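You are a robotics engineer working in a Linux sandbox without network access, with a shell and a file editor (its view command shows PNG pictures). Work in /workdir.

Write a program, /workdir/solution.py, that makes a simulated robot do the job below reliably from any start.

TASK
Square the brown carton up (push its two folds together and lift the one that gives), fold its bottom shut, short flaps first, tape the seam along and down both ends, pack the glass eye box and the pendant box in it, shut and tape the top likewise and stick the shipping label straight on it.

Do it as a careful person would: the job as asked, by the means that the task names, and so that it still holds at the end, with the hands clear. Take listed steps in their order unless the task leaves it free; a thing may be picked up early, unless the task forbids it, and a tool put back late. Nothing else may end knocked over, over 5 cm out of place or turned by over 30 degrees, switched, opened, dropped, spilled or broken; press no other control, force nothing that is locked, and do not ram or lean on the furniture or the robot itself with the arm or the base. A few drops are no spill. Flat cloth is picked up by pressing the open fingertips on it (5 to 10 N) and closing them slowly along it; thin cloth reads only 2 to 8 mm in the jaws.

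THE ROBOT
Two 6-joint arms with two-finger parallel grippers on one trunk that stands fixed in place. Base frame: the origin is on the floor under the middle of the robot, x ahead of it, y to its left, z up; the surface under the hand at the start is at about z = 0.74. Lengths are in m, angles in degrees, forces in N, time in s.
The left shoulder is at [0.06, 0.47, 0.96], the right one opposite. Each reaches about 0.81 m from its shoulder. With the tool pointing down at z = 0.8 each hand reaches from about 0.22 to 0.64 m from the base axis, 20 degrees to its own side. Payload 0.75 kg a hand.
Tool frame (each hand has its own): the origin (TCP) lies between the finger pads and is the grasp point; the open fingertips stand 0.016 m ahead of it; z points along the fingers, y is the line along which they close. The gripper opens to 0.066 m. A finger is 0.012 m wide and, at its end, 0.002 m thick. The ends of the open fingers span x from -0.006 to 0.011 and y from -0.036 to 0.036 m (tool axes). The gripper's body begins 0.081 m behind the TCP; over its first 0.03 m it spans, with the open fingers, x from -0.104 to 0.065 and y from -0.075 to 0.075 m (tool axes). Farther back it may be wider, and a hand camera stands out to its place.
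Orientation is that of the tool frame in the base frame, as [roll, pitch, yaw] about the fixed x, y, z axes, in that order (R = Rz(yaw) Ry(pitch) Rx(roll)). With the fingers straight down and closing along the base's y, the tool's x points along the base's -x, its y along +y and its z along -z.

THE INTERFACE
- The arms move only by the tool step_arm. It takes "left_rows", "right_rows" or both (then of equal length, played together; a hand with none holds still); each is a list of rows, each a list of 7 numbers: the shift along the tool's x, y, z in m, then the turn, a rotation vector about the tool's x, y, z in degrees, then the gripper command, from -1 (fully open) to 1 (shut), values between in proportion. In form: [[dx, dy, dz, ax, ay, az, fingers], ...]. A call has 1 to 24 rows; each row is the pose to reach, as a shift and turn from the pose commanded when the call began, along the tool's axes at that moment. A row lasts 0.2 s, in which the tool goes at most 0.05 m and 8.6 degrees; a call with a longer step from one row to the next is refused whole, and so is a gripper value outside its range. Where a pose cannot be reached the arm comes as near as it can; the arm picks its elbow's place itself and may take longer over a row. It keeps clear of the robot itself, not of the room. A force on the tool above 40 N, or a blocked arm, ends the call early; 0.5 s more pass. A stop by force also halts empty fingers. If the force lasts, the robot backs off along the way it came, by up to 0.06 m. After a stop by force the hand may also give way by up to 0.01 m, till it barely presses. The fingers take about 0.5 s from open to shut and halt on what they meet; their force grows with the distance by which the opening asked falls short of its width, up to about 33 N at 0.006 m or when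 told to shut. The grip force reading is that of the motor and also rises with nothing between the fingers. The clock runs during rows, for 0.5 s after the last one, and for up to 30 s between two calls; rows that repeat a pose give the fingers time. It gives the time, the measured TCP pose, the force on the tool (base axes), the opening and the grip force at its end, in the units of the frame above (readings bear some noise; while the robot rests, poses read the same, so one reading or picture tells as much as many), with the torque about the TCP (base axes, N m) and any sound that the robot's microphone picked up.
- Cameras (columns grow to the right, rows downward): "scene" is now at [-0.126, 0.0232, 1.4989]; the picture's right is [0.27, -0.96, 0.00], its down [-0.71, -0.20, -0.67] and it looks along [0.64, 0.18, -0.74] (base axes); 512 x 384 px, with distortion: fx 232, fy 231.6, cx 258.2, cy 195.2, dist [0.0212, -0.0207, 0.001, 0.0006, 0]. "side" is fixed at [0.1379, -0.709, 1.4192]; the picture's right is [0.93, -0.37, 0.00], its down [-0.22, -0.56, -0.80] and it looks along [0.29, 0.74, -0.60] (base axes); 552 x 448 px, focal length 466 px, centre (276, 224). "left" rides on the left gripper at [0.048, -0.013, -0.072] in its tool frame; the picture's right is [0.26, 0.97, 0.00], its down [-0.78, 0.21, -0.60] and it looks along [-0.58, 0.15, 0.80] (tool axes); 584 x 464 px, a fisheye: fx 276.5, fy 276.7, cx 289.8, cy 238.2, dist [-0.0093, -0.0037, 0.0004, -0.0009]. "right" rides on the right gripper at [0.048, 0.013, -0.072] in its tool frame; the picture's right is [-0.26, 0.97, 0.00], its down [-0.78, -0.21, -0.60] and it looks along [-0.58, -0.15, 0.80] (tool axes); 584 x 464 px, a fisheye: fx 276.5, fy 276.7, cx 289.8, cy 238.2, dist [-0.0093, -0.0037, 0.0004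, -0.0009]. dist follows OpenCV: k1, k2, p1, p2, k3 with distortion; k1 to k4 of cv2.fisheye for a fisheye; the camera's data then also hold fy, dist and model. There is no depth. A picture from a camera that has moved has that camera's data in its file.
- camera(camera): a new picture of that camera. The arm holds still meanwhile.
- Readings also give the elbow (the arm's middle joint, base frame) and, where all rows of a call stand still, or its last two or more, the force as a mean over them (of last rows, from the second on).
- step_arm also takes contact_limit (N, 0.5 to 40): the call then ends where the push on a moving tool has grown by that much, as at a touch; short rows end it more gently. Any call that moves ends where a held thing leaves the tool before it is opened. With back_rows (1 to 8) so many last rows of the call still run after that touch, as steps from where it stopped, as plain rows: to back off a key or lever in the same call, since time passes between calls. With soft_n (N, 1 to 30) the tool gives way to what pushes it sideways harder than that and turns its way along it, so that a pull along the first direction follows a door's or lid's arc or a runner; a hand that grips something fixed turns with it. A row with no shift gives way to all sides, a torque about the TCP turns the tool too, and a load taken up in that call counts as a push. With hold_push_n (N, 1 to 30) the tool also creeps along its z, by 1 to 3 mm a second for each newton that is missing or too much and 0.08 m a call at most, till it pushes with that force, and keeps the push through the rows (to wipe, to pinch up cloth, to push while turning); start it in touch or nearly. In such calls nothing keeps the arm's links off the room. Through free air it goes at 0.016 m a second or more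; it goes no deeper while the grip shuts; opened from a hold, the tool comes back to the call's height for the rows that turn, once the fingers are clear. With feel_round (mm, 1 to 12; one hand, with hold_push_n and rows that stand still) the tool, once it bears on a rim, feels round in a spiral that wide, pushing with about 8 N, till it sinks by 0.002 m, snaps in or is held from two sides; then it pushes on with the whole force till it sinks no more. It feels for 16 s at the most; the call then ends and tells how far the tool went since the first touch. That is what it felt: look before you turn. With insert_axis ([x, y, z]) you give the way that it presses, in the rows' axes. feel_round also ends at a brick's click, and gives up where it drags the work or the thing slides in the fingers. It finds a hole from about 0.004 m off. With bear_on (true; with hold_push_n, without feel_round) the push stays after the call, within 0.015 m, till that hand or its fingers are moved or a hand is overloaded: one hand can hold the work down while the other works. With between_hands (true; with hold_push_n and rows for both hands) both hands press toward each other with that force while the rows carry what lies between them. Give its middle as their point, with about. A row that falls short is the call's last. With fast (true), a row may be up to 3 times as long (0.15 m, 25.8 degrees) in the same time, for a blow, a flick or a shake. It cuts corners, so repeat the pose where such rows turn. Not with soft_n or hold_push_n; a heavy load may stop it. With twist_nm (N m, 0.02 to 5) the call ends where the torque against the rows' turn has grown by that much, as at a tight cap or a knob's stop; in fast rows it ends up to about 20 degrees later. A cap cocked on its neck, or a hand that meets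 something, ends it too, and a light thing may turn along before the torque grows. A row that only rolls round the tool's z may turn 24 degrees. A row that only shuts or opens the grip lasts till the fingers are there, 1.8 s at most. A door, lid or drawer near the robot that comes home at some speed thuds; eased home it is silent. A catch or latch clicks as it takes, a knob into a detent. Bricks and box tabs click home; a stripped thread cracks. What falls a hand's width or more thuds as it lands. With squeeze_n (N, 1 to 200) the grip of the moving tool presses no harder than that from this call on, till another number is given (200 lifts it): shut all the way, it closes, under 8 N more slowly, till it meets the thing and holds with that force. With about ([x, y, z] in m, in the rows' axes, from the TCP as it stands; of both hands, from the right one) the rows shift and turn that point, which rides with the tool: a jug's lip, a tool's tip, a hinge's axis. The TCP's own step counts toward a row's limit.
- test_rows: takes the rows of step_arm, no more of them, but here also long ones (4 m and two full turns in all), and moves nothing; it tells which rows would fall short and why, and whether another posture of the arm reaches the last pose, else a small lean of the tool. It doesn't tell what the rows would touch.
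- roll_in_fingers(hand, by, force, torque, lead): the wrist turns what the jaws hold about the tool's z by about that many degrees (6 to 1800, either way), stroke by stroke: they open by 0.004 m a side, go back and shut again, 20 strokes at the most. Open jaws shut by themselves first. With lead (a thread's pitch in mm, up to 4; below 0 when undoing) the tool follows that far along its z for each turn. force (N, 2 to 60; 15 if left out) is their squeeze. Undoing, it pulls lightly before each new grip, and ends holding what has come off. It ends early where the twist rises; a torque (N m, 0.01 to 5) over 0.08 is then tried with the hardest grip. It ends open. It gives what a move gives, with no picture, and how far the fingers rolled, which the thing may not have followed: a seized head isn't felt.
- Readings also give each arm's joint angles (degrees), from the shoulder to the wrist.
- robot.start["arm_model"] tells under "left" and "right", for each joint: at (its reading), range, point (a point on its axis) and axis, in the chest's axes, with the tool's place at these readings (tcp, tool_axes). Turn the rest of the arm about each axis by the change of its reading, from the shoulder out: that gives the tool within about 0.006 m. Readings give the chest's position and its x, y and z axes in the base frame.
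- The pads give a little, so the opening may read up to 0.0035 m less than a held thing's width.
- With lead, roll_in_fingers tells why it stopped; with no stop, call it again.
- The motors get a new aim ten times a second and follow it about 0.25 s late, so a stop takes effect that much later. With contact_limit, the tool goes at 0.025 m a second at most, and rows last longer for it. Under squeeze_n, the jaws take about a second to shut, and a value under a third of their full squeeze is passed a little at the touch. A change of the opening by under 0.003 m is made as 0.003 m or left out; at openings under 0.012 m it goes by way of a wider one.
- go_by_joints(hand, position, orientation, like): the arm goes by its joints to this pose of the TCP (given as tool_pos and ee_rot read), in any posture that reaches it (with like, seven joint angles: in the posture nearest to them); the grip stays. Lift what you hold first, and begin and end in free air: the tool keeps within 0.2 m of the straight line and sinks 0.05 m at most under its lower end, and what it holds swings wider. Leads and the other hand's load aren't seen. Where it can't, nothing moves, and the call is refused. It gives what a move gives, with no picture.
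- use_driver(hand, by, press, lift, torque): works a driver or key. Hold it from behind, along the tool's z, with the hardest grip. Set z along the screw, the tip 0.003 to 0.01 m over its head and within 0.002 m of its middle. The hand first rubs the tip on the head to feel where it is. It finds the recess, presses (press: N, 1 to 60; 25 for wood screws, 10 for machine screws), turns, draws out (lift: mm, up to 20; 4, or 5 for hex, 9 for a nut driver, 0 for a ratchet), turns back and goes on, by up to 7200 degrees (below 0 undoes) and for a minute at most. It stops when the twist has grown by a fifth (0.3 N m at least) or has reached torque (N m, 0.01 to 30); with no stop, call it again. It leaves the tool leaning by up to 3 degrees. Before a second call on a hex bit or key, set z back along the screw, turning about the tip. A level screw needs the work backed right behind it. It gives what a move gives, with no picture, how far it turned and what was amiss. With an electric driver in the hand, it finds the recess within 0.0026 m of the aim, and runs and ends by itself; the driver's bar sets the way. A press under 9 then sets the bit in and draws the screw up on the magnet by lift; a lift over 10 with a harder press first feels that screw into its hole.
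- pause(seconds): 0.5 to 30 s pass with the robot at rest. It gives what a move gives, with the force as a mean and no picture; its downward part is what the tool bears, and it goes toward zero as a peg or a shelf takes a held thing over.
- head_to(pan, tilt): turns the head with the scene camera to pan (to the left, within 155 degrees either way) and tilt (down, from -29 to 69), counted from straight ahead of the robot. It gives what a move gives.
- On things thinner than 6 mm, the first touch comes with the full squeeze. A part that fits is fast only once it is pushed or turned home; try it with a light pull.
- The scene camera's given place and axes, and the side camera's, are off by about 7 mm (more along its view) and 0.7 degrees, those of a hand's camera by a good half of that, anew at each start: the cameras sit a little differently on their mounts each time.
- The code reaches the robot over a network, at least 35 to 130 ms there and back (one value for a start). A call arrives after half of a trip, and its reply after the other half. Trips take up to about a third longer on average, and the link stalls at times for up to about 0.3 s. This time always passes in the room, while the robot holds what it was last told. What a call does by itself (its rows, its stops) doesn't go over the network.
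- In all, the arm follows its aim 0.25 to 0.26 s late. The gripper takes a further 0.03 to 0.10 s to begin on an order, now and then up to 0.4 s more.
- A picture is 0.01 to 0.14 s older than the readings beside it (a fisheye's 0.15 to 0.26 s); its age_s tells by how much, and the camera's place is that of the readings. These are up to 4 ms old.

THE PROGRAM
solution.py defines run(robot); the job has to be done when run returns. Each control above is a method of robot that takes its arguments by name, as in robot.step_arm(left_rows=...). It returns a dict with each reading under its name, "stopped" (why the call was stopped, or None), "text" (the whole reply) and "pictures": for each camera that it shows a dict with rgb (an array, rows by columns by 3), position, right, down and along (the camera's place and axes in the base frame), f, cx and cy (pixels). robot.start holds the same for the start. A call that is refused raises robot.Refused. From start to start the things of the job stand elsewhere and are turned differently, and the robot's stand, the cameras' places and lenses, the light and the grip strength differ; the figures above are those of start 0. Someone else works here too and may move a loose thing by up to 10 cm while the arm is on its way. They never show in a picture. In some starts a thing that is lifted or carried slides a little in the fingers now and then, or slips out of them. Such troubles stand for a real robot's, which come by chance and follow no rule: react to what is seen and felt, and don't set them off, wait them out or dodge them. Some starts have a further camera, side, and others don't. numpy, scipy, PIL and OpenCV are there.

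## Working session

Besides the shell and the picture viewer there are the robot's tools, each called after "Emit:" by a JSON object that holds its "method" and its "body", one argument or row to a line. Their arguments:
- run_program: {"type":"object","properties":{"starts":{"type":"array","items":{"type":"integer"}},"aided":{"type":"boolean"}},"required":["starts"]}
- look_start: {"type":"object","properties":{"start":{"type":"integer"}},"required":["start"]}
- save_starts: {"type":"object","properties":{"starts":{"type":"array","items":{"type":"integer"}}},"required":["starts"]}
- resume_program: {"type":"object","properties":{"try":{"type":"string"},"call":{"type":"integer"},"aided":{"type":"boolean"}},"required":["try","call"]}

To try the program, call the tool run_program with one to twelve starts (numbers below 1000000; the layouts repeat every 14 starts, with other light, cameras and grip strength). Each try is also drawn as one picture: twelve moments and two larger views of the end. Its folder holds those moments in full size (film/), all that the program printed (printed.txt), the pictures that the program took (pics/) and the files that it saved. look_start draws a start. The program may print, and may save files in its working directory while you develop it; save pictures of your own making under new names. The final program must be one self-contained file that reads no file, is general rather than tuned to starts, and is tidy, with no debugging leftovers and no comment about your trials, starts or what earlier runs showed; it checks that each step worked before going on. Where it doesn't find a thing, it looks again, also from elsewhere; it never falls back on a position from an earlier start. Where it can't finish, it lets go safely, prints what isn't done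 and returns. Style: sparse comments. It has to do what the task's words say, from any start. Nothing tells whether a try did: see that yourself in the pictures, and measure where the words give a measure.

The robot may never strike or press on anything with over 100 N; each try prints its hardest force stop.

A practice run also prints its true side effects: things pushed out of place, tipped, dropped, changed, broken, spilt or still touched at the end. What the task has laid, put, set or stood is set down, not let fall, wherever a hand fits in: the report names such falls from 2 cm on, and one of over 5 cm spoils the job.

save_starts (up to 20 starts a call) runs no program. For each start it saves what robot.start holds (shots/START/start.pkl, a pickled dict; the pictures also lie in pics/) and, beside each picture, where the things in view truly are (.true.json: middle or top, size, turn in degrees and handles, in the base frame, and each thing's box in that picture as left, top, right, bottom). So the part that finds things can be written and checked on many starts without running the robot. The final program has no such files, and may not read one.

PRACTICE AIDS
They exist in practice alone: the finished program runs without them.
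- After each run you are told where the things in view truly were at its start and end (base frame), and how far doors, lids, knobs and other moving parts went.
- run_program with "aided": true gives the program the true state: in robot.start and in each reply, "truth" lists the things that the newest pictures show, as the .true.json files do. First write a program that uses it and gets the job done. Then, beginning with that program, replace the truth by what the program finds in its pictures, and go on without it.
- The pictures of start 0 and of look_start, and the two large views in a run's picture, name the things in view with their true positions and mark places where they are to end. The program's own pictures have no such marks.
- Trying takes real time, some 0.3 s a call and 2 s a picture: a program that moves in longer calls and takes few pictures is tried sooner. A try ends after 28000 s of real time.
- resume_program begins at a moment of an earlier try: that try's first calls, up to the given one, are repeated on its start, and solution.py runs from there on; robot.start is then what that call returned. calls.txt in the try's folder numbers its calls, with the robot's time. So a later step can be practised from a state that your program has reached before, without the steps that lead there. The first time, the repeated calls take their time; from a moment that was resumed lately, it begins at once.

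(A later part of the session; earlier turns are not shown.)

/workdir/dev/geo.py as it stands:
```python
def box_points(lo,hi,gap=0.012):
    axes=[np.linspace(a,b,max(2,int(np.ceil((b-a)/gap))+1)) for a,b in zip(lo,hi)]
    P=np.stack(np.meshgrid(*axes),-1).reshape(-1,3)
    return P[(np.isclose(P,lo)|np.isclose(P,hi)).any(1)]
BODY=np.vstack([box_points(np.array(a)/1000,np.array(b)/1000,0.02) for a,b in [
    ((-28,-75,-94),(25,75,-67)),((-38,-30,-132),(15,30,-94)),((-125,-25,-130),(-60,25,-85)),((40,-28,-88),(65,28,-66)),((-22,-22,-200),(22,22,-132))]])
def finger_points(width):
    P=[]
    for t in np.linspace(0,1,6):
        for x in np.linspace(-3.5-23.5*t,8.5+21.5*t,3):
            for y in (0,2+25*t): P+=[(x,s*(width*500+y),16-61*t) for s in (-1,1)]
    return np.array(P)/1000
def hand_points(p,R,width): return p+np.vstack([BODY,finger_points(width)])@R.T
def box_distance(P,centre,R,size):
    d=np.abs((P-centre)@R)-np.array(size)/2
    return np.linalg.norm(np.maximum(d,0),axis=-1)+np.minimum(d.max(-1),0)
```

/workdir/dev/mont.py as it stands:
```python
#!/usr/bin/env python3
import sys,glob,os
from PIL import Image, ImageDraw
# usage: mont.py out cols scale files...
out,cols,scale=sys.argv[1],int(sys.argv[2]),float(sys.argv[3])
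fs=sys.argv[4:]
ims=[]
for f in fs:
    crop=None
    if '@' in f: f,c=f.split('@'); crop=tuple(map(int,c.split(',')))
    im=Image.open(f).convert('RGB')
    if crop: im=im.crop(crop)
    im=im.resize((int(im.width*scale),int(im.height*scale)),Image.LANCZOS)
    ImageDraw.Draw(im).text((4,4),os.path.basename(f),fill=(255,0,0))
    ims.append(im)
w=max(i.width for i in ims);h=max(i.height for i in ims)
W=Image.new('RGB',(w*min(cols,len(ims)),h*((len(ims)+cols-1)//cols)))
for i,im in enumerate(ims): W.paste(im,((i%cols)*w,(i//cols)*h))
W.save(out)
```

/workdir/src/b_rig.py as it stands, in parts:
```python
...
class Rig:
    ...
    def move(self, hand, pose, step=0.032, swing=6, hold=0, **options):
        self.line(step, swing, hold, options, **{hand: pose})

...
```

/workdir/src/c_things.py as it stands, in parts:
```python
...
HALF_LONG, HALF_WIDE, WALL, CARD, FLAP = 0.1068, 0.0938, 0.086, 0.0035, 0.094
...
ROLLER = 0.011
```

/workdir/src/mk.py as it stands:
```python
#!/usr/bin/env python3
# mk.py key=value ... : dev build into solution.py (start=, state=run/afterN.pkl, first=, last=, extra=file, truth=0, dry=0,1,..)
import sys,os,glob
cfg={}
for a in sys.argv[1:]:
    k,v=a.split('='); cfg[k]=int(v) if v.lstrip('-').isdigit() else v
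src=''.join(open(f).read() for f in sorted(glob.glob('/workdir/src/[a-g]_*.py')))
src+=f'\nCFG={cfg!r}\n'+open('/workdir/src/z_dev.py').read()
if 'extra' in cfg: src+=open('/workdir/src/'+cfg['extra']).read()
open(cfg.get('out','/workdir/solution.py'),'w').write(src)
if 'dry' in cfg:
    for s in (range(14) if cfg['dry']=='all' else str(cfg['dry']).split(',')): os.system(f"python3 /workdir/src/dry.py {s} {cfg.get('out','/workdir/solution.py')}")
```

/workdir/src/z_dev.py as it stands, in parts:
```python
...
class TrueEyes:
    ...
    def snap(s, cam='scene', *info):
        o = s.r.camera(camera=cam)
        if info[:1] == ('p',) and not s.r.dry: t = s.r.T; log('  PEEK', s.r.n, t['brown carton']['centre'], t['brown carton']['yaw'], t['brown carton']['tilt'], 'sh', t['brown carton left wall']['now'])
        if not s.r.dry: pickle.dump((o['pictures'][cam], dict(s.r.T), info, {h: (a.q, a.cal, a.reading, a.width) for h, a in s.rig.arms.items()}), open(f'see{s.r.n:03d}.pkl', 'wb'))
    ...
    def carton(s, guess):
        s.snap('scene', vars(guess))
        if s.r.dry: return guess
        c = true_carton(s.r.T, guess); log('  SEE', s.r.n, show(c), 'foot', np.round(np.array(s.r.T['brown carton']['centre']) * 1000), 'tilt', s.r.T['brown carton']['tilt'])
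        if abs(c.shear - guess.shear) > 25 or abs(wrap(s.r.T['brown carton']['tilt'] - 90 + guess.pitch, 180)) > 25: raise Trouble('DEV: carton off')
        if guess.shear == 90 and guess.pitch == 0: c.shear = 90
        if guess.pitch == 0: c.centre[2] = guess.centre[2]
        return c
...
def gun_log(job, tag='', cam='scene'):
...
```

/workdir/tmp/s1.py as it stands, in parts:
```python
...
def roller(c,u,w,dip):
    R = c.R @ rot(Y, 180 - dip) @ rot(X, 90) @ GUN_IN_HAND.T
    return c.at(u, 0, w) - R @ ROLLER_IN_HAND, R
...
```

```bash
cd /workdir; for r in 073 074 075; do echo == $r; grep -E "GUN|ERROR" runs/${r}_start0/log.txt | cut -c1-190; done; ls runs/075_start0 runs/075_start0/pics | head -40; ls runs | tail -32 | tr '\n' ' '
```

```text
== 073
  GUN 147 25 true 142,-18,6 dip26 tilt90 | model 140,-3,13 dip26 | cmd 140,0,30 | dq [ 0.1  0.8  0.2 -0.9 -0.1 -1.9] F1,0,-6 w21.6 c392,-74,876 az-45 F89 K90 
  GUN 149 45 true 149,-17,37 dip46 tilt89 | model 144,-3,44 dip46 | cmd 140,0,60 | dq [-0.   0.9  0.3 -0.8 -0.1 -1.6] F3,0,-6 w21.6 c392,-74,876 az-45 F89 K90 
  GUN 151 70 true 139,-16,50 dip70 tilt87 | model 131,-2,57 dip70 | cmd 130,0,70 | dq [ 0.1  0.7  0.9 -0.3 -0.3 -0.7] F4,7,-1 w21.6 c392,-74,876 az-45 F89 K90 
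  GUN 153 70 true 49,-17,50 dip71 tilt87 | model 40,-4,57 dip70 | cmd 40,0,70 | dq [ 0.2  0.7  0.8 -0.2 -0.1 -0.5] F3,6,-2 w21.6 c392,-74,876 az-45 F89 K90 
  GUN 155 45 true 149,-19,38 dip46 tilt89 | model 144,-6,46 dip46 | cmd 139,-1,60 | dq [-0.2  0.1  1.  -1.  -0.2 -1.8] F-5,-5,-7 w21.6 c393,-74,876 az-45 F89 K90 
  GUN 157 25 true 143,-20,5 dip27 tilt90 | model 140,-4,15 dip27 | cmd 139,-1,30 | dq [ 0.1  0.4  0.3 -1.2 -0.2 -1.7] F-6,-5,-3 w21.6 c393,-74,876 az-45 F89 K90 
  GUN 159 15 true 135,-19,-48 dip17 tilt91 | model 134,-4,-39 dip17 | cmd 134,-1,-25 | dq [ 0.1  0.5 -0.6 -1.4 -0.2 -1.3] F-5,-5,-2 w21.6 c393,-74,876 az-45 F89 K90 
  GUN 161 d0 true 120,-19,-53 dip17 tilt90 | model 119,-3,-43 dip16 | cmd 119,-1,-25 | dq [ 0.   0.8  0.4 -0.9 -0.7 -1.8] F6,6,-8 w21.6 c393,-74,876 az-45 F89 K90 
  GUN 163 d6 true 120,-19,-52 dip17 tilt91 | model 119,-4,-43 dip17 | cmd 113,-1,-25 | dq [-0.6  0.6  0.4 -1.  -0.7 -2. ] F7,5,-7 w21.6 c393,-74,876 az-45 F89 K90 
  GUN 165 d12 true 120,-19,-53 dip17 tilt91 | model 119,-3,-42 dip17 | cmd 107,-1,-25 | dq [-1.1  0.6  0.  -0.8 -0.7 -2. ] F10,5,-6 w21.6 c393,-74,876 az-45 F89 K90 
  GUN 167 d18 true 119,-19,-53 dip17 tilt91 | model 118,-3,-42 dip17 | cmd 101,-1,-25 | dq [-1.9  0.6  0.4 -0.6 -0.9 -2.2] F12,4,-7 w21.6 c393,-74,876 az-45 F89 K90 
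  GUN 169 d24 true 120,-19,-53 dip18 tilt91 | model 119,-2,-41 dip17 | cmd 95,-1,-25 | dq [-2.3  0.7 -0.2 -0.6 -0.9 -2. ] F13,4,-7 w21.6 c393,-74,876 az-45 F89 K90 
  GUN 171 d30 true 119,-21,-53 dip18 tilt91 | model 119,-3,-41 dip17 | cmd 89,-1,-25 | dq [-2.9  0.7 -0.4 -0.6 -1.  -2. ] F13,4,-6 w21.6 c393,-74,876 az-45 F89 K90 
  GUN 173 d36 true 119,-22,-52 dip18 tilt91 | model 118,-2,-40 dip17 | cmd 83,-1,-25 | dq [-3.4  0.7 -0.6 -0.6 -1.1 -1.8] F15,4,-7 w21.6 c393,-74,876 az-45 F89 K90 
  GUN 175 d42 true 119,-20,-52 dip18 tilt91 | model 118,-1,-40 dip17 | cmd 79,0,-25 | dq [-3.9  0.5 -0.4 -0.5 -1.2 -2. ] F15,4,-6 w21.6 c392,-72,876 az-45 F90 K90 
  GUN 177 d48 true 119,-19,-53 dip19 tilt91 | model 119,-1,-39 dip17 | cmd 74,0,-25 | dq [-4.4  0.3 -0.3 -0.3 -1.3 -2.1] F16,3,-6 w21.6 c390,-72,876 az-45 F90 K90 
  GUN 179 d54 true 119,-20,-54 dip20 tilt92 | model 118,1,-38 dip17 | cmd 68,0,-25 | dq [-4.9  0.3 -0.4  0.1 -1.3 -2.4] F19,3,-6 w21.6 c390,-72,876 az-45 F90 K90 
  GUN 181 d60 true 119,-19,-53 dip19 tilt92 | model 118,2,-38 dip17 | cmd 62,0,-25 | dq [-5.4  0.4 -0.7  0.1 -1.3 -2.2] F18,4,-6 w21.6 c390,-72,876 az-45 F90 K90 
== 074
  GUN 184 w-15 true 118,-19,-53 dip22 tilt92 | model 117,-3,-34 dip19 | cmd 78,1,-15 | dq [-4.1 -0.1  1.  -0.1 -1.1 -4.7] F5,-4,-2 w21.6 c390,-72,876 az-45 F90 K90 
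  GUN 186 w-5 true 119,-19,-52 dip23 tilt92 | model 116,-5,-30 dip19 | cmd 78,1,-5 | dq [-3.9  0.3  0.7 -0.7 -1.2 -4.8] F10,2,-7 w21.9 c390,-72,876 az-45 F90 K90 
  GUN 188 w5 true 119,-18,-51 dip25 tilt92 | model 113,-3,-19 dip19 | cmd 78,1,5 | dq [-3.6  0.3  0.7 -0.6 -1.2 -4.7] F8,0,-8 w22.4 c390,-72,876 az-45 F90 K90 
  GUN 190 w15 true 119,-16,-38 dip25 tilt92 | model 113,-4,-4 dip18 | cmd 93,1,15 | dq [-2.3 -0.1  1.  -0.6 -0.7 -4.2] F1,-4,-4 w22.4 c390,-72,876 az-45 F90 K90 
  GUN 192 w22 true 120,-17,-34 dip25 tilt92 | model 113,-3,0 dip18 | cmd 93,1,22 | dq [-2.2  0.6  0.4 -0.8 -0.8 -3.4] F5,1,-8 w22.4 c390,-72,876 az-45 F90 K90 
  GUN 194 w29 true 120,-18,-27 dip25 tilt92 | model 113,-4,7 dip18 | cmd 93,1,29 | dq [-2.1  0.5  0.4 -0.9 -0.8 -3.8] F5,1,-7 w22.4 c390,-72,876 az-45 F90 K90 
  GUN 196 w36 true 119,-16,-17 dip25 tilt92 | model 113,-3,16 dip18 | cmd 93,1,36 | dq [-2.1  0.2  0.7 -0.8 -0.7 -4. ] F9,4,-8 w22.4 c390,-72,876 az-45 F90 K90 
  GUN 198 w43 true 120,-17,-16 dip26 tilt92 | model 113,-4,20 dip18 | cmd 93,1,43 | dq [-2.1  0.4  0.7 -0.8 -0.7 -4.3] F6,1,-7 w22.4 c390,-72,876 az-45 F90 K90 
== 075
  GUN 200  true 162,-19,-3 dip24 tilt91 | model 156,-5,31 dip17 | cmd 152,0,43 | dq [-0.5 -0.2  0.8 -1.1 -0.1 -2.2] F-6,-5,-4 w22.4 c390,-72,876 az-45 F90 K90 
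  GUN 203  true 199,-22,21 dip53 tilt89 | model 178,-5,48 dip46 | cmd 172,0,60 | dq [-0.4 -0.3  1.7 -0.6 -0.4 -1.8] F2,2,-6 w22.4 c390,-72,876 az-45 F90 K90 
  GUN 206  true 174,-3,67 dip74 tilt92 | model 154,-7,79 dip69 | cmd 152,0,90 | dq [-0.4  0.1  1.3 -0.3  0.3 -0.4] F3,4,-4 w21.9 c390,-72,876 az-45 F90 K90 
runs/075_start0:
calls.txt
film
film.png
log.txt
pics
printed.txt
see200.pkl
see201.pkl
see203.pkl
see204.pkl
see206.pkl
see207.pkl
solution.py

runs/075_start0/pics:
239_right.json
239_right.png
241_scene.json
241_scene.png
242_side.json
242_side.png
244_scene.json
244_scene.png
245_side.json
245_side.png
247_scene.json
247_scene.png
248_side.json
248_side.png
045_start1 046_start1 047_start1 048_start1 049_start1 050_start0 050_start3 051_start0 052_start0 053_start0 054_start0 055_start0 056_start0 057_start0 058_start0 059_start0 060_start0 061_start0 062_start0 063_start0 064_start0 065_start0 066_start0 067_start0 068_start0 069_start0 070_start0 071_start0 072_start0 073_start0 074_start0 075_start0 
```

```bash
cd /workdir; ls runs/047_start1 runs/047_start1/pics | tr '\n' ' '; cut -c1-170 runs/047_start1/log.txt | tail -70
```

```text
runs/047_start1: calls.txt film film.png log.txt pics printed.txt solution.py  runs/047_start1/pics: 233_side.json 233_side.png 239_scene.json 239_scene.png 249_scene.json 249_scene.png 252_scene.json 252_scene.png 255_scene.json 255_scene.png 261_scene.json 261_scene.png 268_scene.json 268_scene.png 270_right.json 270_right.png 194 348 l [0.4   0.104 0.929] e [ 2  7 -1] [0 1 1] F [-3  1  1] w 66.1
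195 350 l [0.401 0.058 0.894] e [ 2  7 -1] [0 1 1] F [-2  3  2] w 66.1
196 351 l [0.399 0.053 0.895] e [ 2  7 -1] [0 1 0] F [-3  3  2] w 66.1
197 353 r [ 0.398 -0.253  1.153] e [-5  2  9] [ 1 -2  0] F [-2 -3 -6] w 21.7
198 354 r [ 0.398 -0.228  1.063] e [-1  1 11] [ 0 -2 -1] F [ 0  0 -2] w 21.7
TRUTH 199 near ([0.307, -0.067, 0.876], -90.0, 90) lb=90 fb=90 kb=90 rb=90 lt=1 ft=-0 kt=1 rt=0 lw=92 kw=88 rw=92
    [ 0.4025 -0.066   0.919 ] -89
   roller [129.  -2. -48.]
   TCP in gun [-61. -16.  -2.] tool z in gun [ 0.62 -0.02 -0.79] y [-0.    1.   -0.03] gun x [ 0.04 -0.02 -1.  ] z [-1.    0.03 -0.04] w 0.0217 28.4
200 356 r [ 0.398 -0.204  1.063] e [ 2 -4  9] [-1 -2  0] F [-1 -4 -4] w 21.7
201 357 r [ 0.397 -0.196  1.063] e [ 4 -7  9] [-2 -2 -1] F [ 0 -6 -6] w 21.7
202 358 r [ 0.397 -0.188  1.063] e [ 5 -9  9] [-3 -2  0] F [-2 -7 -5] w 21.7
203 359 r [ 0.397 -0.18   1.063] e [ 6 -9  9] [-3 -2  0] F [-2 -8 -5] w 22.0
204 360 r [ 0.397 -0.172  1.063] e [  7 -10   9] [-3 -2  0] F [-1 -8 -5] w 22.4
205 361 r [ 0.397 -0.164  1.063] e [  7 -11   8] [-4 -2  0] F [-2 -8 -6] w 22.8
206 362 r [ 0.397 -0.156  1.063] e [  9 -12   8] [-4 -2  0] F [-2 -9 -6] w 23.6
207 363 r [ 0.397 -0.148  1.063] e [ 10 -14   8] [-4 -2  0] F [ -2 -10  -4] w 23.9
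208 364 r [ 0.397 -0.14   1.063] e [ 13 -18   8] [-4 -2 -1] F [ -2 -11  -4] w 23.9
TRUTH 209 press ([0.31, -0.061, 0.876], -89.0, 90) lb=90 fb=90 kb=90 rb=90 lt=1 ft=-0 kt=1 rt=0 lw=92 kw=88 rw=92
    [ 0.4035 -0.0625  0.919 ] -90
   roller [ 79.  11. -54.]
   TCP in gun [-63. -15.  -3.] tool z in gun [ 0.6  -0.07 -0.8 ] y [0.16 0.99 0.04] gun x [ 0.03 -0.27 -0.96] z [-1.   -0.04 -0.02] w 0.0239 27.9
d 0.07400000000000001
210 366 (l [0.399 0.053 0.895] e [ 7  9 -1] [0 1 1] F [-1  3  1] w 66.1
210 366 r [ 0.397 -0.192  1.063] e [2 0 5] [-2 -2  0] F [ 3  4 -3] w 22.4
211 369 r [ 0.397 -0.192  1.131] e [ 0 -1  4] [-1 -2  0] F [ 2  0 -6] w 22.0
TRUTH 212 up ([0.31, -0.064, 0.876], -90.0, 90) lb=90 fb=90 kb=90 rb=90 lt=1 ft=0 kt=1 rt=0 lw=92 kw=88 rw=92
    [ 0.404  -0.0645  0.919 ] -90
   roller [103.  -3.  12.]
   TCP in gun [-65. -14.  -3.] tool z in gun [ 0.64 -0.01 -0.77] y [0.04 1.   0.03] gun x [ 0.06 -0.1  -0.99] z [-1.   -0.04 -0.06] w 0.022 27.4
213 370 r [ 0.397 -0.192  1.131] e [ 0 -1  5] [-1 -2  0] F [ 1  0 -6] w 22.0
214 374 (l [0.399 0.053 0.895] e [10 11 -2] [0 1 1] F [-1  4  0] w 66.1 heard: rip, rip
214 374 r [ 0.396 -0.127  1.119] e [ 10 -14  16] [-4 -3  0] F [ 0 -9  1] w 25.5 heard: rip, rip
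TRUTH 215 top ([0.31, -0.063, 0.876], -90.0, 90) lb=90 fb=90 kb=90 rb=90 lt=1 ft=0 kt=1 rt=0 lw=92 kw=88 rw=92
    [ 0.4035 -0.0635  0.919 ] -90
   roller [62. 12. 10.]
   TCP in gun [-66. -14.  -3.] tool z in gun [ 0.6  -0.05 -0.8 ] y [0.22 0.97 0.1 ] gun x [ 0.05 -0.33 -0.94] z [-0.99 -0.12 -0.02] w 0.0255 27.9
216 376 r [ 0.397 -0.182  1.105] e [  7 -10   3] [-6 -3  1] F [ 4 -2 -2] w 25.8 heard: rip
217 376 r [ 0.397 -0.201  1.095] e [  7 -11   4] [-7 -3  1] F [ 4 -2 -2] w 25.8
218 377 r [ 0.398 -0.219  1.083] e [  8 -13   3] [-7 -3  1] F [ 3 -3 -3] w 25.8
219 378 r [ 0.398 -0.235  1.069] e [  8 -13   3] [-7 -4  1] F [ 4 -4 -3] w 26.2 heard: rip
220 379 r [ 0.398 -0.235  1.129] e [  7 -14   2] [-6 -3  0] F [ 2 -6 -6] w 26.2 heard: rip
TRUTH 221 away ([0.305, -0.062, 0.891], -89.0, 90) lb=90 fb=90 kb=90 rb=90 lt=1 ft=1 kt=0 rt=0 lw=92 kw=88 rw=92
    [ 0.401  -0.0635  0.918 ] -88
   roller [62.  8. 48.]
   TCP in gun [-67. -16.  -3.] tool z in gun [ 0.57 -0.01 -0.82] y [0.25 0.95 0.16] gun x [ 0.02  0.2  -0.98] z [-0.98 -0.19 -0.06] w 0.0262 27.8
222 385 (l [0.399 0.053 0.895] e [ 2  5 -4] [0 1 1] F [-2  1  1] w 66.1 heard: rip, snap
222 385 r [ 0.468 -0.388  1.055] e [-2  0 12] [ 0 -1  0] F [-4  0 -6] w 22.4 heard: rip, snap
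223 386 r [ 0.47 -0.4   1.05] e [-2  1 12] [ 0 -2  0] F [-5 -1 -6] w 22.4
224 388 r [ 0.52  -0.397  0.836] e [ 8  1 19] [ 0 -2  0] F [-3  0 -2] w 22.4
225 390 r [ 0.52  -0.397  0.766] e [12  3 20] [ 0 -2  1] F [0 0 0] w 22.0
226 392 r [ 0.52  -0.397  0.766] e [13  2 20] [ 0 -2  0] F [0 0 1] w 52.8
227 393 r [ 0.52  -0.397  0.886] e [ 7  0 16] [ 0 -2  0] F [ 0 -1 -3] w 52.8
TRUTH 228 back ([0.429, -0.108, 0.876], -80.0, 90) lb=90 fb=90 kb=90 rb=90 lt=1 ft=1 kt=1 rt=0 lw=92 kw=88 rw=92
    [ 0.4525 -0.079   0.919 ] -117
TRUTH 228 gun ([0.429, -0.108, 0.876], -80.0, 90) lb=90 fb=90 kb=90 rb=90 lt=1 ft=1 kt=1 rt=0 lw=92 kw=88 rw=92
    {'name': 'red tape gun', 'centre': [0.595, -0.381, 0.769], 'size': [0.307, 0.125, 0.058], 'yaw': -2.0, 'tilt': 0, 'foot_top_z': [0.74, 0.798], 'handles': [[0.501, -0.
229 396 r [ 0.36  -0.274  0.932] e [ 7  1 11] [ 0 -2  0] F [ 3  1 -1] w 65.7
```

```bash
cd /workdir
cat src/dry.py | head -70; cat > src/x1.py <<'E'
def extra(job):
    rig=job.rig; wall=HALF_LONG+CARD/2+ROLLER; top=ROLLER+CARD/2; a=rig.right; dry=rig.robot.dry
    off=np.zeros(3)
    def pose(u,w,dip):
        p,R,g=job.roller(u,w,dip); return p+job.carton.R@off,R,g
    def go(u,w,dip,tag='',step=0.012,look=True):
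        rig.move('right',pose(u,w,dip),step=step,swing=2.5)
        if look:
            t=gun_log(job,tag); return np.array([u,0,w]) if t is None else t
    go(wall+0.03,0.03,25,look=False); go(wall+0.02,0.06,45,look=False)
    go(0.04,0.06,70,look=False)
    t=go(0.025,0.045,70); off+=np.array([0.025,0,0.045])-t
    t=go(0.025,0.025,70); off+=(np.array([0.025,0,0.025])-t)*0.8
    for w in (0.016,0.012,0.009,0.006): go(0.025,w,70,f'w{w}')
    for u in (0.045,0.075,0.10): go(u,0.006,70,f'u{u}',0.008)
    job.eyes.snap('side')
E
cd src; python3 mk.py start=0 state=071_start0/after8.pkl last=8 extra=x1.py quiet=999 dry=0
```

```text
#!/usr/bin/env python3
import sys,os,pickle,json,glob,numpy as np
os.makedirs('/workdir/tmp/dry',exist_ok=True); os.chdir('/workdir/tmp/dry')
G={'__name__':'__main__'}; exec(compile(open(sys.argv[2]).read(),'solution.py','exec'),G); globals().update({k:v for k,v in G.items() if not k.startswith('__')})
start=int(sys.argv[1]); G['Eyes']=G['TrueEyes']
GUNS={0:(0.474,-0.426,10),1:(0.58,-0.384,-1),3:(0.574,-0.44,9)}
if os.path.exists('/workdir/src/guns.json'): GUNS.update({int(k):v for k,v in json.load(open('/workdir/src/guns.json')).items()})
GP=np.vstack([box_points(np.array([-153,-25,-15]),np.array([-31,-3,15]),20),[(34+54*cos(a),8+54*sin(a),z) for a in range(0,360,20) for z in (-29,29)],[(142.5+11*cos(a),-51.5+11*sin(a),z) for a in range(0,360,45) for z in (-27,27)]])/1000-[0.1425,-0.0515,0.002]
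class Fake:
    class Refused(Exception): pass
    def __init__(s):
        s.o=pickle.load(open(f'/workdir/shots/{start}/start.pkl','rb')); s.T={}; s.worst={}; s.step=''
        for f in glob.glob(f'/workdir/shots/{start}/pics/*.true.json'):
            for t in json.load(open(f))['things']: s.T[t['name']]=t
        if 'red tape gun' not in s.T:
            g=GUNS.get(start,GUNS[0]); s.T['red tape gun']={'name':'red tape gun','centre':[g[0],g[1],0.769],'size':[0.307,0.125,0.058],'yaw':g[2]}
        s.raw={h:(np.array(s.o[h+'_tool_pos']),Rotation.from_euler('xyz',s.o[h+'_ee_rot'],degrees=True).as_matrix()) for h in SIDE}; s.g={h:-1 for h in SIDE}; s.n=0
        if CFG.get('state'):
            st=pickle.load(open('/workdir/runs/'+CFG['state'],'rb')); s.raw={h:a['sent'] for h,a in st['arms'].items()}; s.g={h:a['grip'] for h,a in st['arms'].items()}; s.T.update(st['T']); s.n=st['n']
        s.up={h:bool(CFG.get('state')) and st['arms'][h]['wrist_up'] for h in SIDE}; s.q={h:inverse(h,*s.raw[h],s.up[h]) for h in SIDE}; s.rows=0; s.start=s.read(); s.n-=1
    def read(s,why=None):
        s.n+=1; o=dict(s.o); o.update(stopped=why,text='heard: rip snap',truth=list(s.T.values()),clock=s.rows*0.2+s.n*0.6)
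        for h,(p,R) in s.raw.items():
            q=s.q[h]+(s.sag(h) if hasattr(s,'job') else 0); p,R=forward(h,q)[:2]
            o[h+'_tool_pos']=p; o[h+'_ee_rot']=Rotation.from_matrix(R).as_euler('xyz',degrees=True); o[h+'_joint angles']=np.insert(q,2,0); o[h+'_width']=max(0.033*(1-s.g[h]),0.022)
        o['pictures']={c:None for c in('left','right','scene','side')}
        return o
    def sag(s,h):
        tcp,_,e,w=forward(h,s.q[h]); load=sum(k*np.hypot(*(a-shoulder(h))[:2]) for k,a in((8.8,e),(8.8,w),(4.9,tcp))); return np.array([0,0.15+0.1*load,0.5,0,0,0])
    def note(s,k,v,lim):
        if v<lim and v<s.worst.get((s.step,k),(99,))[0]: s.worst[s.step,k]=(v,s.n+1)
    def step_arm(s,**kw):
        P={}; n=len(kw.get('left_rows') or kw.get('right_rows')); base=dict(s.raw); job=s.job; s.rows+=n
        for i in range(n):
            for h in SIDE:
                if h+'_rows' in kw:
                    r=kw[h+'_rows'][i]; p0,R0=base[h]; p=p0+R0@r[:3]; R=R0@turn(r[3:6]); w=rotvec(s.raw[h][1].T@R)
                    if np.linalg.norm(p-s.raw[h][0])>0.05 or np.linalg.norm(w)>8.6: s.note(h+' ROWLONG',-1,0)
                    s.raw[h]=(p,R); s.g[h]=r[6]; q=inverse(h,p,R,s.up[h])
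                    s.note(h+' jump',-np.abs(q-s.q[h]).max(),-22); s.q[h]=q
                    s.note(h+' j6',abs(q[4]),8); s.note(h+' j4',q[2],24); s.note(h+' j5',175-abs(q[3]),6); s.note(h+' j7',175-abs(q[5]),6)
                a=job.rig.arms[h]; p,R=a.pose(s.q[h]+s.sag(h)); P[h]=hand_points(p,R,s.g[h]); w=forward(h,s.q[h])[3]
                held=h=='right' and s.g[h]==1 and any(k in s.step for k in('gun','tape')) and p[2]>0.83 and 'spot' not in s.step
                if held: P[h]=np.vstack([P[h],p+R@ROLLER_IN_HAND+GP@(R@GUN_IN_HAND).T])
                if h+'_rows' not in kw: continue
                s.note(h+' table',(P[h][:,2].min()-0.74)*1000,6); s.note(h+' platform',1000*box_distance(np.vstack([P[h],w-[0,0,0.03]]),[-0.11,0,0.733],np.eye(3),[0.6,1.4,0.2]).min(),10)
                for k,t in job.things.items():
                    if not(h=='right' and k=='gun' and any(z in s.step for z in('gun','lay'))): s.note(h+' '+k,1000*min(box_distance(P[h],*b).min() for b in t.panels()),8)
                if 'leaflet' in s.T: t=s.T['leaflet']; s.note(h+' leaflet',1000*box_distance(P[h],t['centre'],rot(Z,t['yaw']),t['size']).min(),8)
                if job.carton and CFG.get('cc'): s.note(h+' body-carton',1000*min(box_distance(P[h][:len(HAND_BODY)],*b).min() for b in job.carton.panels()),5)
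            if np.linalg.norm(s.raw['left'][0]-s.raw['right'][0])<0.45: s.note('hands',1000*np.linalg.norm(P['left'][:,None]-P['right'],axis=-1).min(),18)
            if 'contact_limit' in kw and i==n*45//100: return s.read(f"stopped in row {i+1} (x): row's line")
        return s.read()
    def go_by_joints(s,hand,position,orientation,like):
        s.up[hand]=like[5]<0; s.raw[hand]=np.array(position),Rotation.from_euler('xyz',orientation,degrees=True).as_matrix(); s.q[hand]=inverse(hand,*s.raw[hand],s.up[hand]); return s.read()
    def camera(s,camera): return s.read()
    def pause(s,seconds): return s.read()
    def head_to(s,**k): return s.read()
f=Fake(); G['run'](f); out={}
for (st,k),(v,n) in f.worst.items(): out.setdefault(st,[]).append(f'{k.replace("left","L").replace("right","R")}={v:.0f}@{n}')
print(f'[{start}] calls {f.n} t {f.rows*0.2+f.n*0.6:.0f}',*[f"\n  {st}: "+', '.join(v) for st,v in out.items()])
[0] calls 167 t 110
```

Emit:
{"method": "resume_program", "body": {
  "try": "071_start0",
  "call": 145,
  "aided": true
}}

```text
start 0: the program ran to its end; ended at 263 s after 22 calls; force stops 0; side effects: carton back bottom is still touched; carton front bottom is still touched; parcel gun is still touched; picture: runs/076_start0/film.png
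truly, at the start (base frame, m): brown carton middle [0.412, -0.028, 0.742], turned -90.0 degrees; glass eye box middle [0.297, 0.156, 0.765], turned -52.0 degrees; brown carton inside top [0.375, -0.028, 0.836], turned -90.0 degrees; pendant box middle [0.402, 0.206, 0.76], turned 94.0 degrees; shipping label middle [0.51, 0.18, 0.815], turned -90.0 degrees; brown carton left bottom flap middle [0.326, -0.015, 0.749], turned to 0.0 degrees (shut 90.0, open 0.0); brown carton front bottom flap middle [0.322, -0.028, 0.742], turned to 0.0 degrees (shut 90.0, open 0.0); brown carton left wall middle [0.412, -0.015, 0.749], turned to 2.0 degrees (shut 90.0, open 0.0); brown carton back bottom flap middle [0.322, -0.212, 0.752], turned to 0.0 degrees (shut 90.0, open 0.0); brown carton back wall middle [0.412, -0.212, 0.752], turned to 178.0 degrees (shut 90.0, open 0.0); brown carton right bottom flap middle [0.326, -0.225, 0.745], turned to -0.0 degrees (shut 90.0, open 0.0); brown carton left top flap middle [0.498, -0.015, 0.749], turned to 0.0 degrees (shut 90.0, open 0.0); brown carton front top flap middle [0.502, -0.028, 0.742], turned to 0.0 degrees (shut 90.0, open 0.0); brown carton right wall middle [0.412, -0.225, 0.745], turned to 2.0 degrees (shut 90.0, open 0.0); brown carton back top flap middle [0.502, -0.212, 0.752], turned to 0.0 degrees (shut 90.0, open 0.0); brown carton right top flap middle [0.498, -0.225, 0.745], turned to -0.0 degrees (shut 90.0, open 0.0)
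truly, at the end (base frame, m): brown carton middle [0.326, -0.139, 0.876], turned -45.0 degrees; glass eye box middle [0.297, 0.156, 0.765], turned -52.0 degrees; brown carton inside top [0.392, -0.073, 0.914], turned -45.0 degrees; pendant box middle [0.402, 0.206, 0.76], turned 94.0 degrees; shipping label middle [0.51, 0.18, 0.815], turned -90.0 degrees; brown carton left bottom flap middle [0.35, -0.031, 0.916], turned to 90.0 degrees (shut 90.0, open 0.0); brown carton left wall middle [0.318, 0.002, 0.876], turned to 89.2 degrees (shut 90.0, open 0.0); brown carton front bottom flap middle [0.359, -0.106, 0.92], turned to 89.7 degrees (shut 90.0, open 0.0); red tape gun middle [0.534, -0.206, 1.046], turned 145.0 degrees; brown carton back bottom flap middle [0.427, -0.041, 0.919], turned to 90.3 degrees (shut 90.0, open 0.0); brown carton back wall middle [0.461, -0.007, 0.876], turned to 90.8 degrees (shut 90.0, open 0.0); brown carton right bottom flap middle [0.436, -0.115, 0.916], turned to 90.0 degrees (shut 90.0, open 0.0); brown carton left top flap middle [0.318, 0.002, 0.79], turned to 0.0 degrees (shut 90.0, open 0.0); brown carton right wall middle [0.469, -0.149, 0.876], turned to 89.2 degrees (shut 90.0, open 0.0); brown carton front top flap middle [0.327, -0.137, 0.786], turned to 3.2 degrees (shut 90.0, open 0.0); brown carton right top flap middle [0.469, -0.149, 0.79], turned to -0.0 degrees (shut 90.0, open 0.0)
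truly, parts that move: brown carton left bottom flap turns from 90 (shut) to 0 (open) degrees: 0 at the start, 0 to 90 on the way, 90 at the end; brown carton front bottom flap turns from 90 (shut) to 0 (open) degrees: 0 at the start, 0 to 89.7 on the way, 89.7 at the end; brown carton left wall turns from 90 (shut) to 0 (open) degrees: 2 at the start, 2 to 89.2 on the way, 89.2 at the end; brown carton back bottom flap turns from 90 (shut) to 0 (open) degrees: 0 at the start, 0 to 90.3 on the way, 90.3 at the end; brown carton back wall turns from 90 (shut) to 0 (open) degrees: 178 at the start, 90.8 to 178 on the way, 90.8 at the end; brown carton right bottom flap turns from 90 (shut) to 0 (open) degrees: -0 at the start, -0 to 90 on the way, 90 at the end; brown carton left top flap turns from 90 (shut) to 0 (open) degrees: 0 at the start, 0 to 0 on the way, 0 at the end; brown carton front top flap turns from 90 (shut) to 0 (open) degrees: 0 at the start, 0 to 3.5 on the way, 3.2 at the end
```

```bash
cd /workdir; W=200 ./lg "GUN|ERR"; ls runs/076_start0/pics | tail -4; python3 dev/mont.py tmp/m.png 2 2 $(ls runs/076_start0/pics/*_side.png | tail -1)@100,60,400,330 $(ls runs/076_start0/pics/*_scene.png | tail -1)@220,120,420,300
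```

```text
/workdir/runs/076_start0/
  GUN 150  true 34,-17,27 dip71 tilt86 | model 25,-4,34 dip70 | cmd 25,0,45 | dq [ 0.2  1.  -0.  -0.8  0.6  0. ] F3,6,-2 w21.6 c392,-74,876 az-45 F89 K90 
  GUN 152  true 24,1,29 dip71 tilt87 | model 16,13,34 dip70 | cmd 16,16,43 | dq [ 0.1  0.5  0.1 -0.5  0.3 -0.2] F-2,-5,-7 w21.6 c393,-74,876 az-45 F89 K90 
  GUN 154 w0.016 true 26,-1,14 dip71 tilt87 | model 16,13,21 dip70 | cmd 17,15,31 | dq [ 0.3  0.6  0.3 -0.4 -0.  -0.3] F0,3,-2 w21.6 c393,-74,876 az-45 F89 K90 
  GUN 156 w0.012 true 22,1,14 dip70 tilt87 | model 15,14,20 dip70 | cmd 17,15,27 | dq [ 0.1  0.6  0.1 -0.2  0.2  0.2] F1,2,-1 w21.6 c393,-74,876 az-45 F90 K90 
  GUN 158 w0.009 true 21,0,14 dip69 tilt87 | model 13,15,20 dip69 | cmd 16,15,24 | dq [ 0.1  0.6  0.1  0.1 -0.1  0.9] F1,4,1 w21.6 c393,-74,876 az-45 F90 K90 heard: rip
  GUN 160 w0.006 true 17,-1,14 dip68 tilt87 | model 12,17,18 dip68 | cmd 16,15,21 | dq [-0.1  0.6  0.3  0.5 -0.4  1.4] F3,4,4 w21.6 c393,-74,876 az-45 F90 K90 
  GUN 162 u0.045 true 39,-4,12 dip69 tilt87 | model 32,13,19 dip69 | cmd 36,15,21 | dq [ 0.1  0.3 -0.  -0.4  0.3  1.2] F-3,-4,-4 w21.6 c393,-74,876 az-45 F90 K90 
  GUN 164 u0.075 true 67,-3,13 dip69 tilt87 | model 62,13,19 dip69 | cmd 66,15,21 | dq [ 0.2  0.2  0.3 -0.3  0.1  1.4] F-4,-4,-3 w21.6 c393,-74,876 az-45 F90 K90 
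  GUN 166 u0.1 true 94,-4,13 dip69 tilt87 | model 87,13,19 dip69 | cmd 91,15,21 | dq [ 0.2  0.2  0.  -0.4  0.1  1.3] F-3,-4,-3 w21.6 c393,-74,876 az-45 F90 K90 
202_scene.json
202_scene.png
203_side.json
203_side.png
```

View /workdir/tmp/m.png

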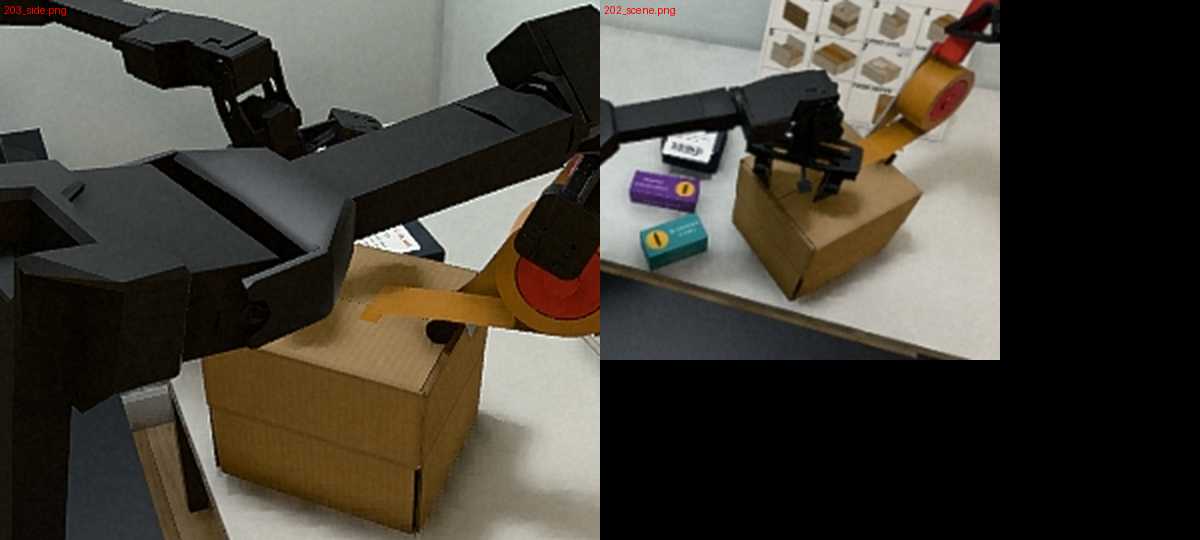

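```bash
cd /workdir; python3 dev/mont.py tmp/m.png 2 5 runs/076_start0/pics/203_side.png@260,140,410,260 runs/076_start0/pics/202_scene.png@320,120,440,240; ls runs/038_start1/pics runs/046_start1/pics runs/048_start1/pics | grep png | tr '\n' ' '
```

```text
195_left.png 200_scene.png 196_left.png 204_scene.png 207_scene.png 211_scene.png 214_scene.png 215_left.png 225_left.png 228_scene.png 229_left.png 230_side.png 234_side.png 240_scene.png 245_scene.png 250_scene.png 255_scene.png 260_scene.png 264_scene.png 270_scene.png 277_scene.png 288_scene.png 289_scene.png 296_scene.png 
```

View /workdir/tmp/m.png

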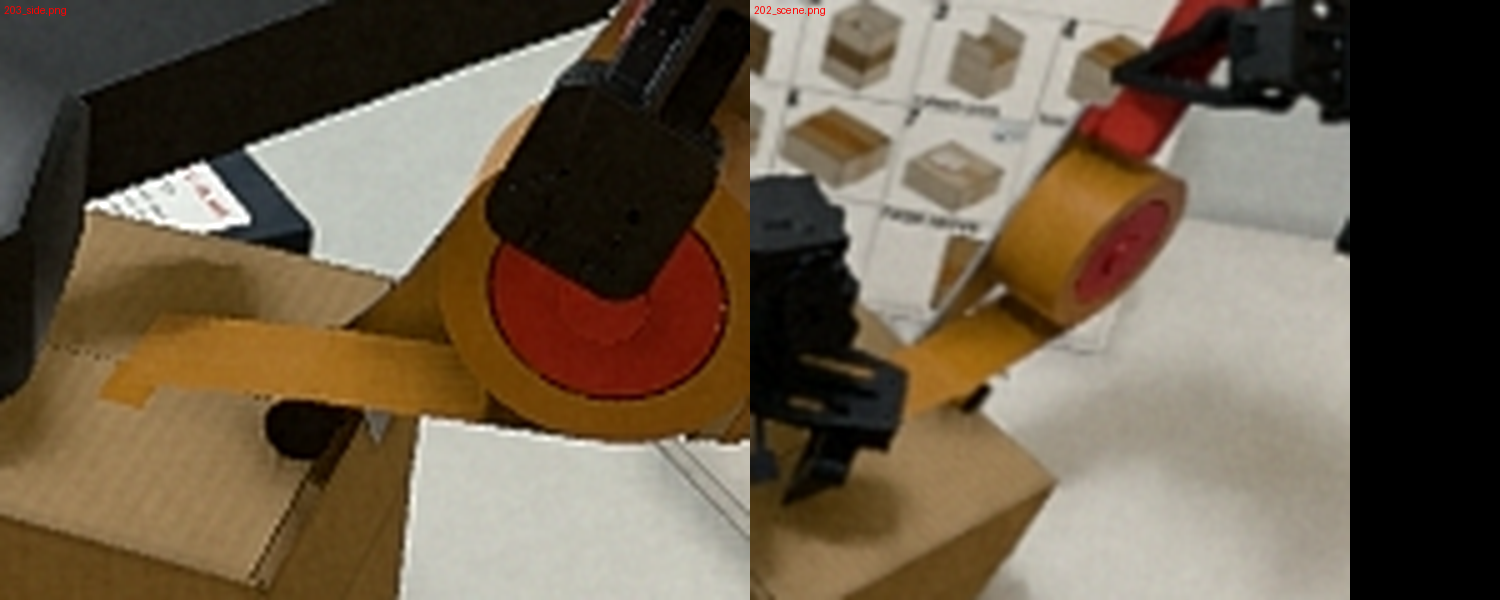

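```bash
cd /workdir; python3 dev/mont.py tmp/m.png 3 3 runs/047_start1/pics/255_scene.png@270,130,430,290 runs/047_start1/pics/261_scene.png@270,130,430,290 runs/047_start1/pics/268_scene.png@270,130,430,290 runs/047_start1/pics/270_right.png@200,60,560,420  runs/048_start1/pics/277_scene.png@270,130,430,290 runs/048_start1/pics/288_scene.png@270,130,430,290; grep -E "heard|TRUTH|roller" runs/048_start1/log.txt | cut -c1-110 | tail -50
```

```text
TRUTH 199 press 0.026 ([0.311, -0.066, 0.876], -90.0, 90) lb=90 fb=90 kb=90 rb=90 lt=1 ft=-3 kt=4 rt=0 lw=92 k
   roller [112.   0. -60.]
TRUTH 204 press 0.034 ([0.311, -0.066, 0.876], -90.0, 90) lb=90 fb=90 kb=90 rb=90 lt=1 ft=-2 kt=4 rt=0 lw=92 k
   roller [106.   2. -60.]
TRUTH 209 press 0.042 ([0.31, -0.066, 0.876], -90.0, 90) lb=90 fb=90 kb=90 rb=90 lt=1 ft=-2 kt=4 rt=0 lw=92 kw
   roller [ 99.   2. -61.]
TRUTH 214 press 0.05 ([0.31, -0.066, 0.876], -90.0, 90) lb=90 fb=90 kb=90 rb=90 lt=1 ft=-2 kt=3 rt=0 lw=92 kw=
   roller [ 93.   3. -62.]
TRUTH 219 press 0.06 ([0.311, -0.066, 0.877], -90.0, 90) lb=90 fb=90 kb=90 rb=90 lt=1 ft=-3 kt=4 rt=0 lw=92 kw
   roller [ 88.   4. -61.]
222 384 r [ 0.394 -0.187  1.119] e [ 1  0 26] [ 1 -4 -1] F [ 0  1 12] w 21.7 heard: rip, rip
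TRUTH 223 over ([0.31, -0.066, 0.876], -90.0, 90) lb=90 fb=90 kb=90 rb=90 lt=1 ft=-2 kt=3 rt=0 lw=92 kw=88 rw=
   roller [88.  4. 23.]
225 388 r [ 0.394 -0.104  1.119] e [ 3 -4 26] [ 1 -4 -1] F [-2 -4  7] w 21.7 heard: rip, rip
228 393 r [ 0.394 -0.062  1.113] e [ 3 -1 24] [ 2 -4 -2] F [0 0 5] w 21.7 heard: rip, rip
TRUTH 229 top ([0.307, -0.066, 0.876], -90.0, 90) lb=90 fb=90 kb=90 rb=90 lt=1 ft=-1 kt=1 rt=0 lw=92 kw=88 rw=
   roller [-68.   9.  23.]
TRUTH 236 away ([0.305, -0.066, 0.876], -90.0, 90) lb=90 fb=90 kb=90 rb=90 lt=1 ft=1 kt=0 rt=0 lw=92 kw=88 rw=
   roller [-63.  -7.  56.]
237 403 r [ 0.394 -0.3    1.172] e [-4  2  7] [ 0 -2  0] F [ 2  2 -1] w 21.7 heard: snap
TRUTH 247 gun ([0.305, -0.066, 0.876], -90.0, 90) lb=90 fb=90 kb=90 rb=90 lt=1 ft=1 kt=0 rt=0 lw=92 kw=88 rw=9
TRUTH 248 t0 ([0.305, -0.066, 0.876], -90.0, 90) lb=90 fb=90 kb=90 rb=90 lt=1 ft=1 kt=0 rt=0 lw=92 kw=88 rw=92
TRUTH 255 t1 ([0.349, -0.068, 0.876], -46.0, 90) lb=90 fb=90 kb=90 rb=90 lt=1 ft=1 kt=0 rt=0 lw=92 kw=88 rw=92
```

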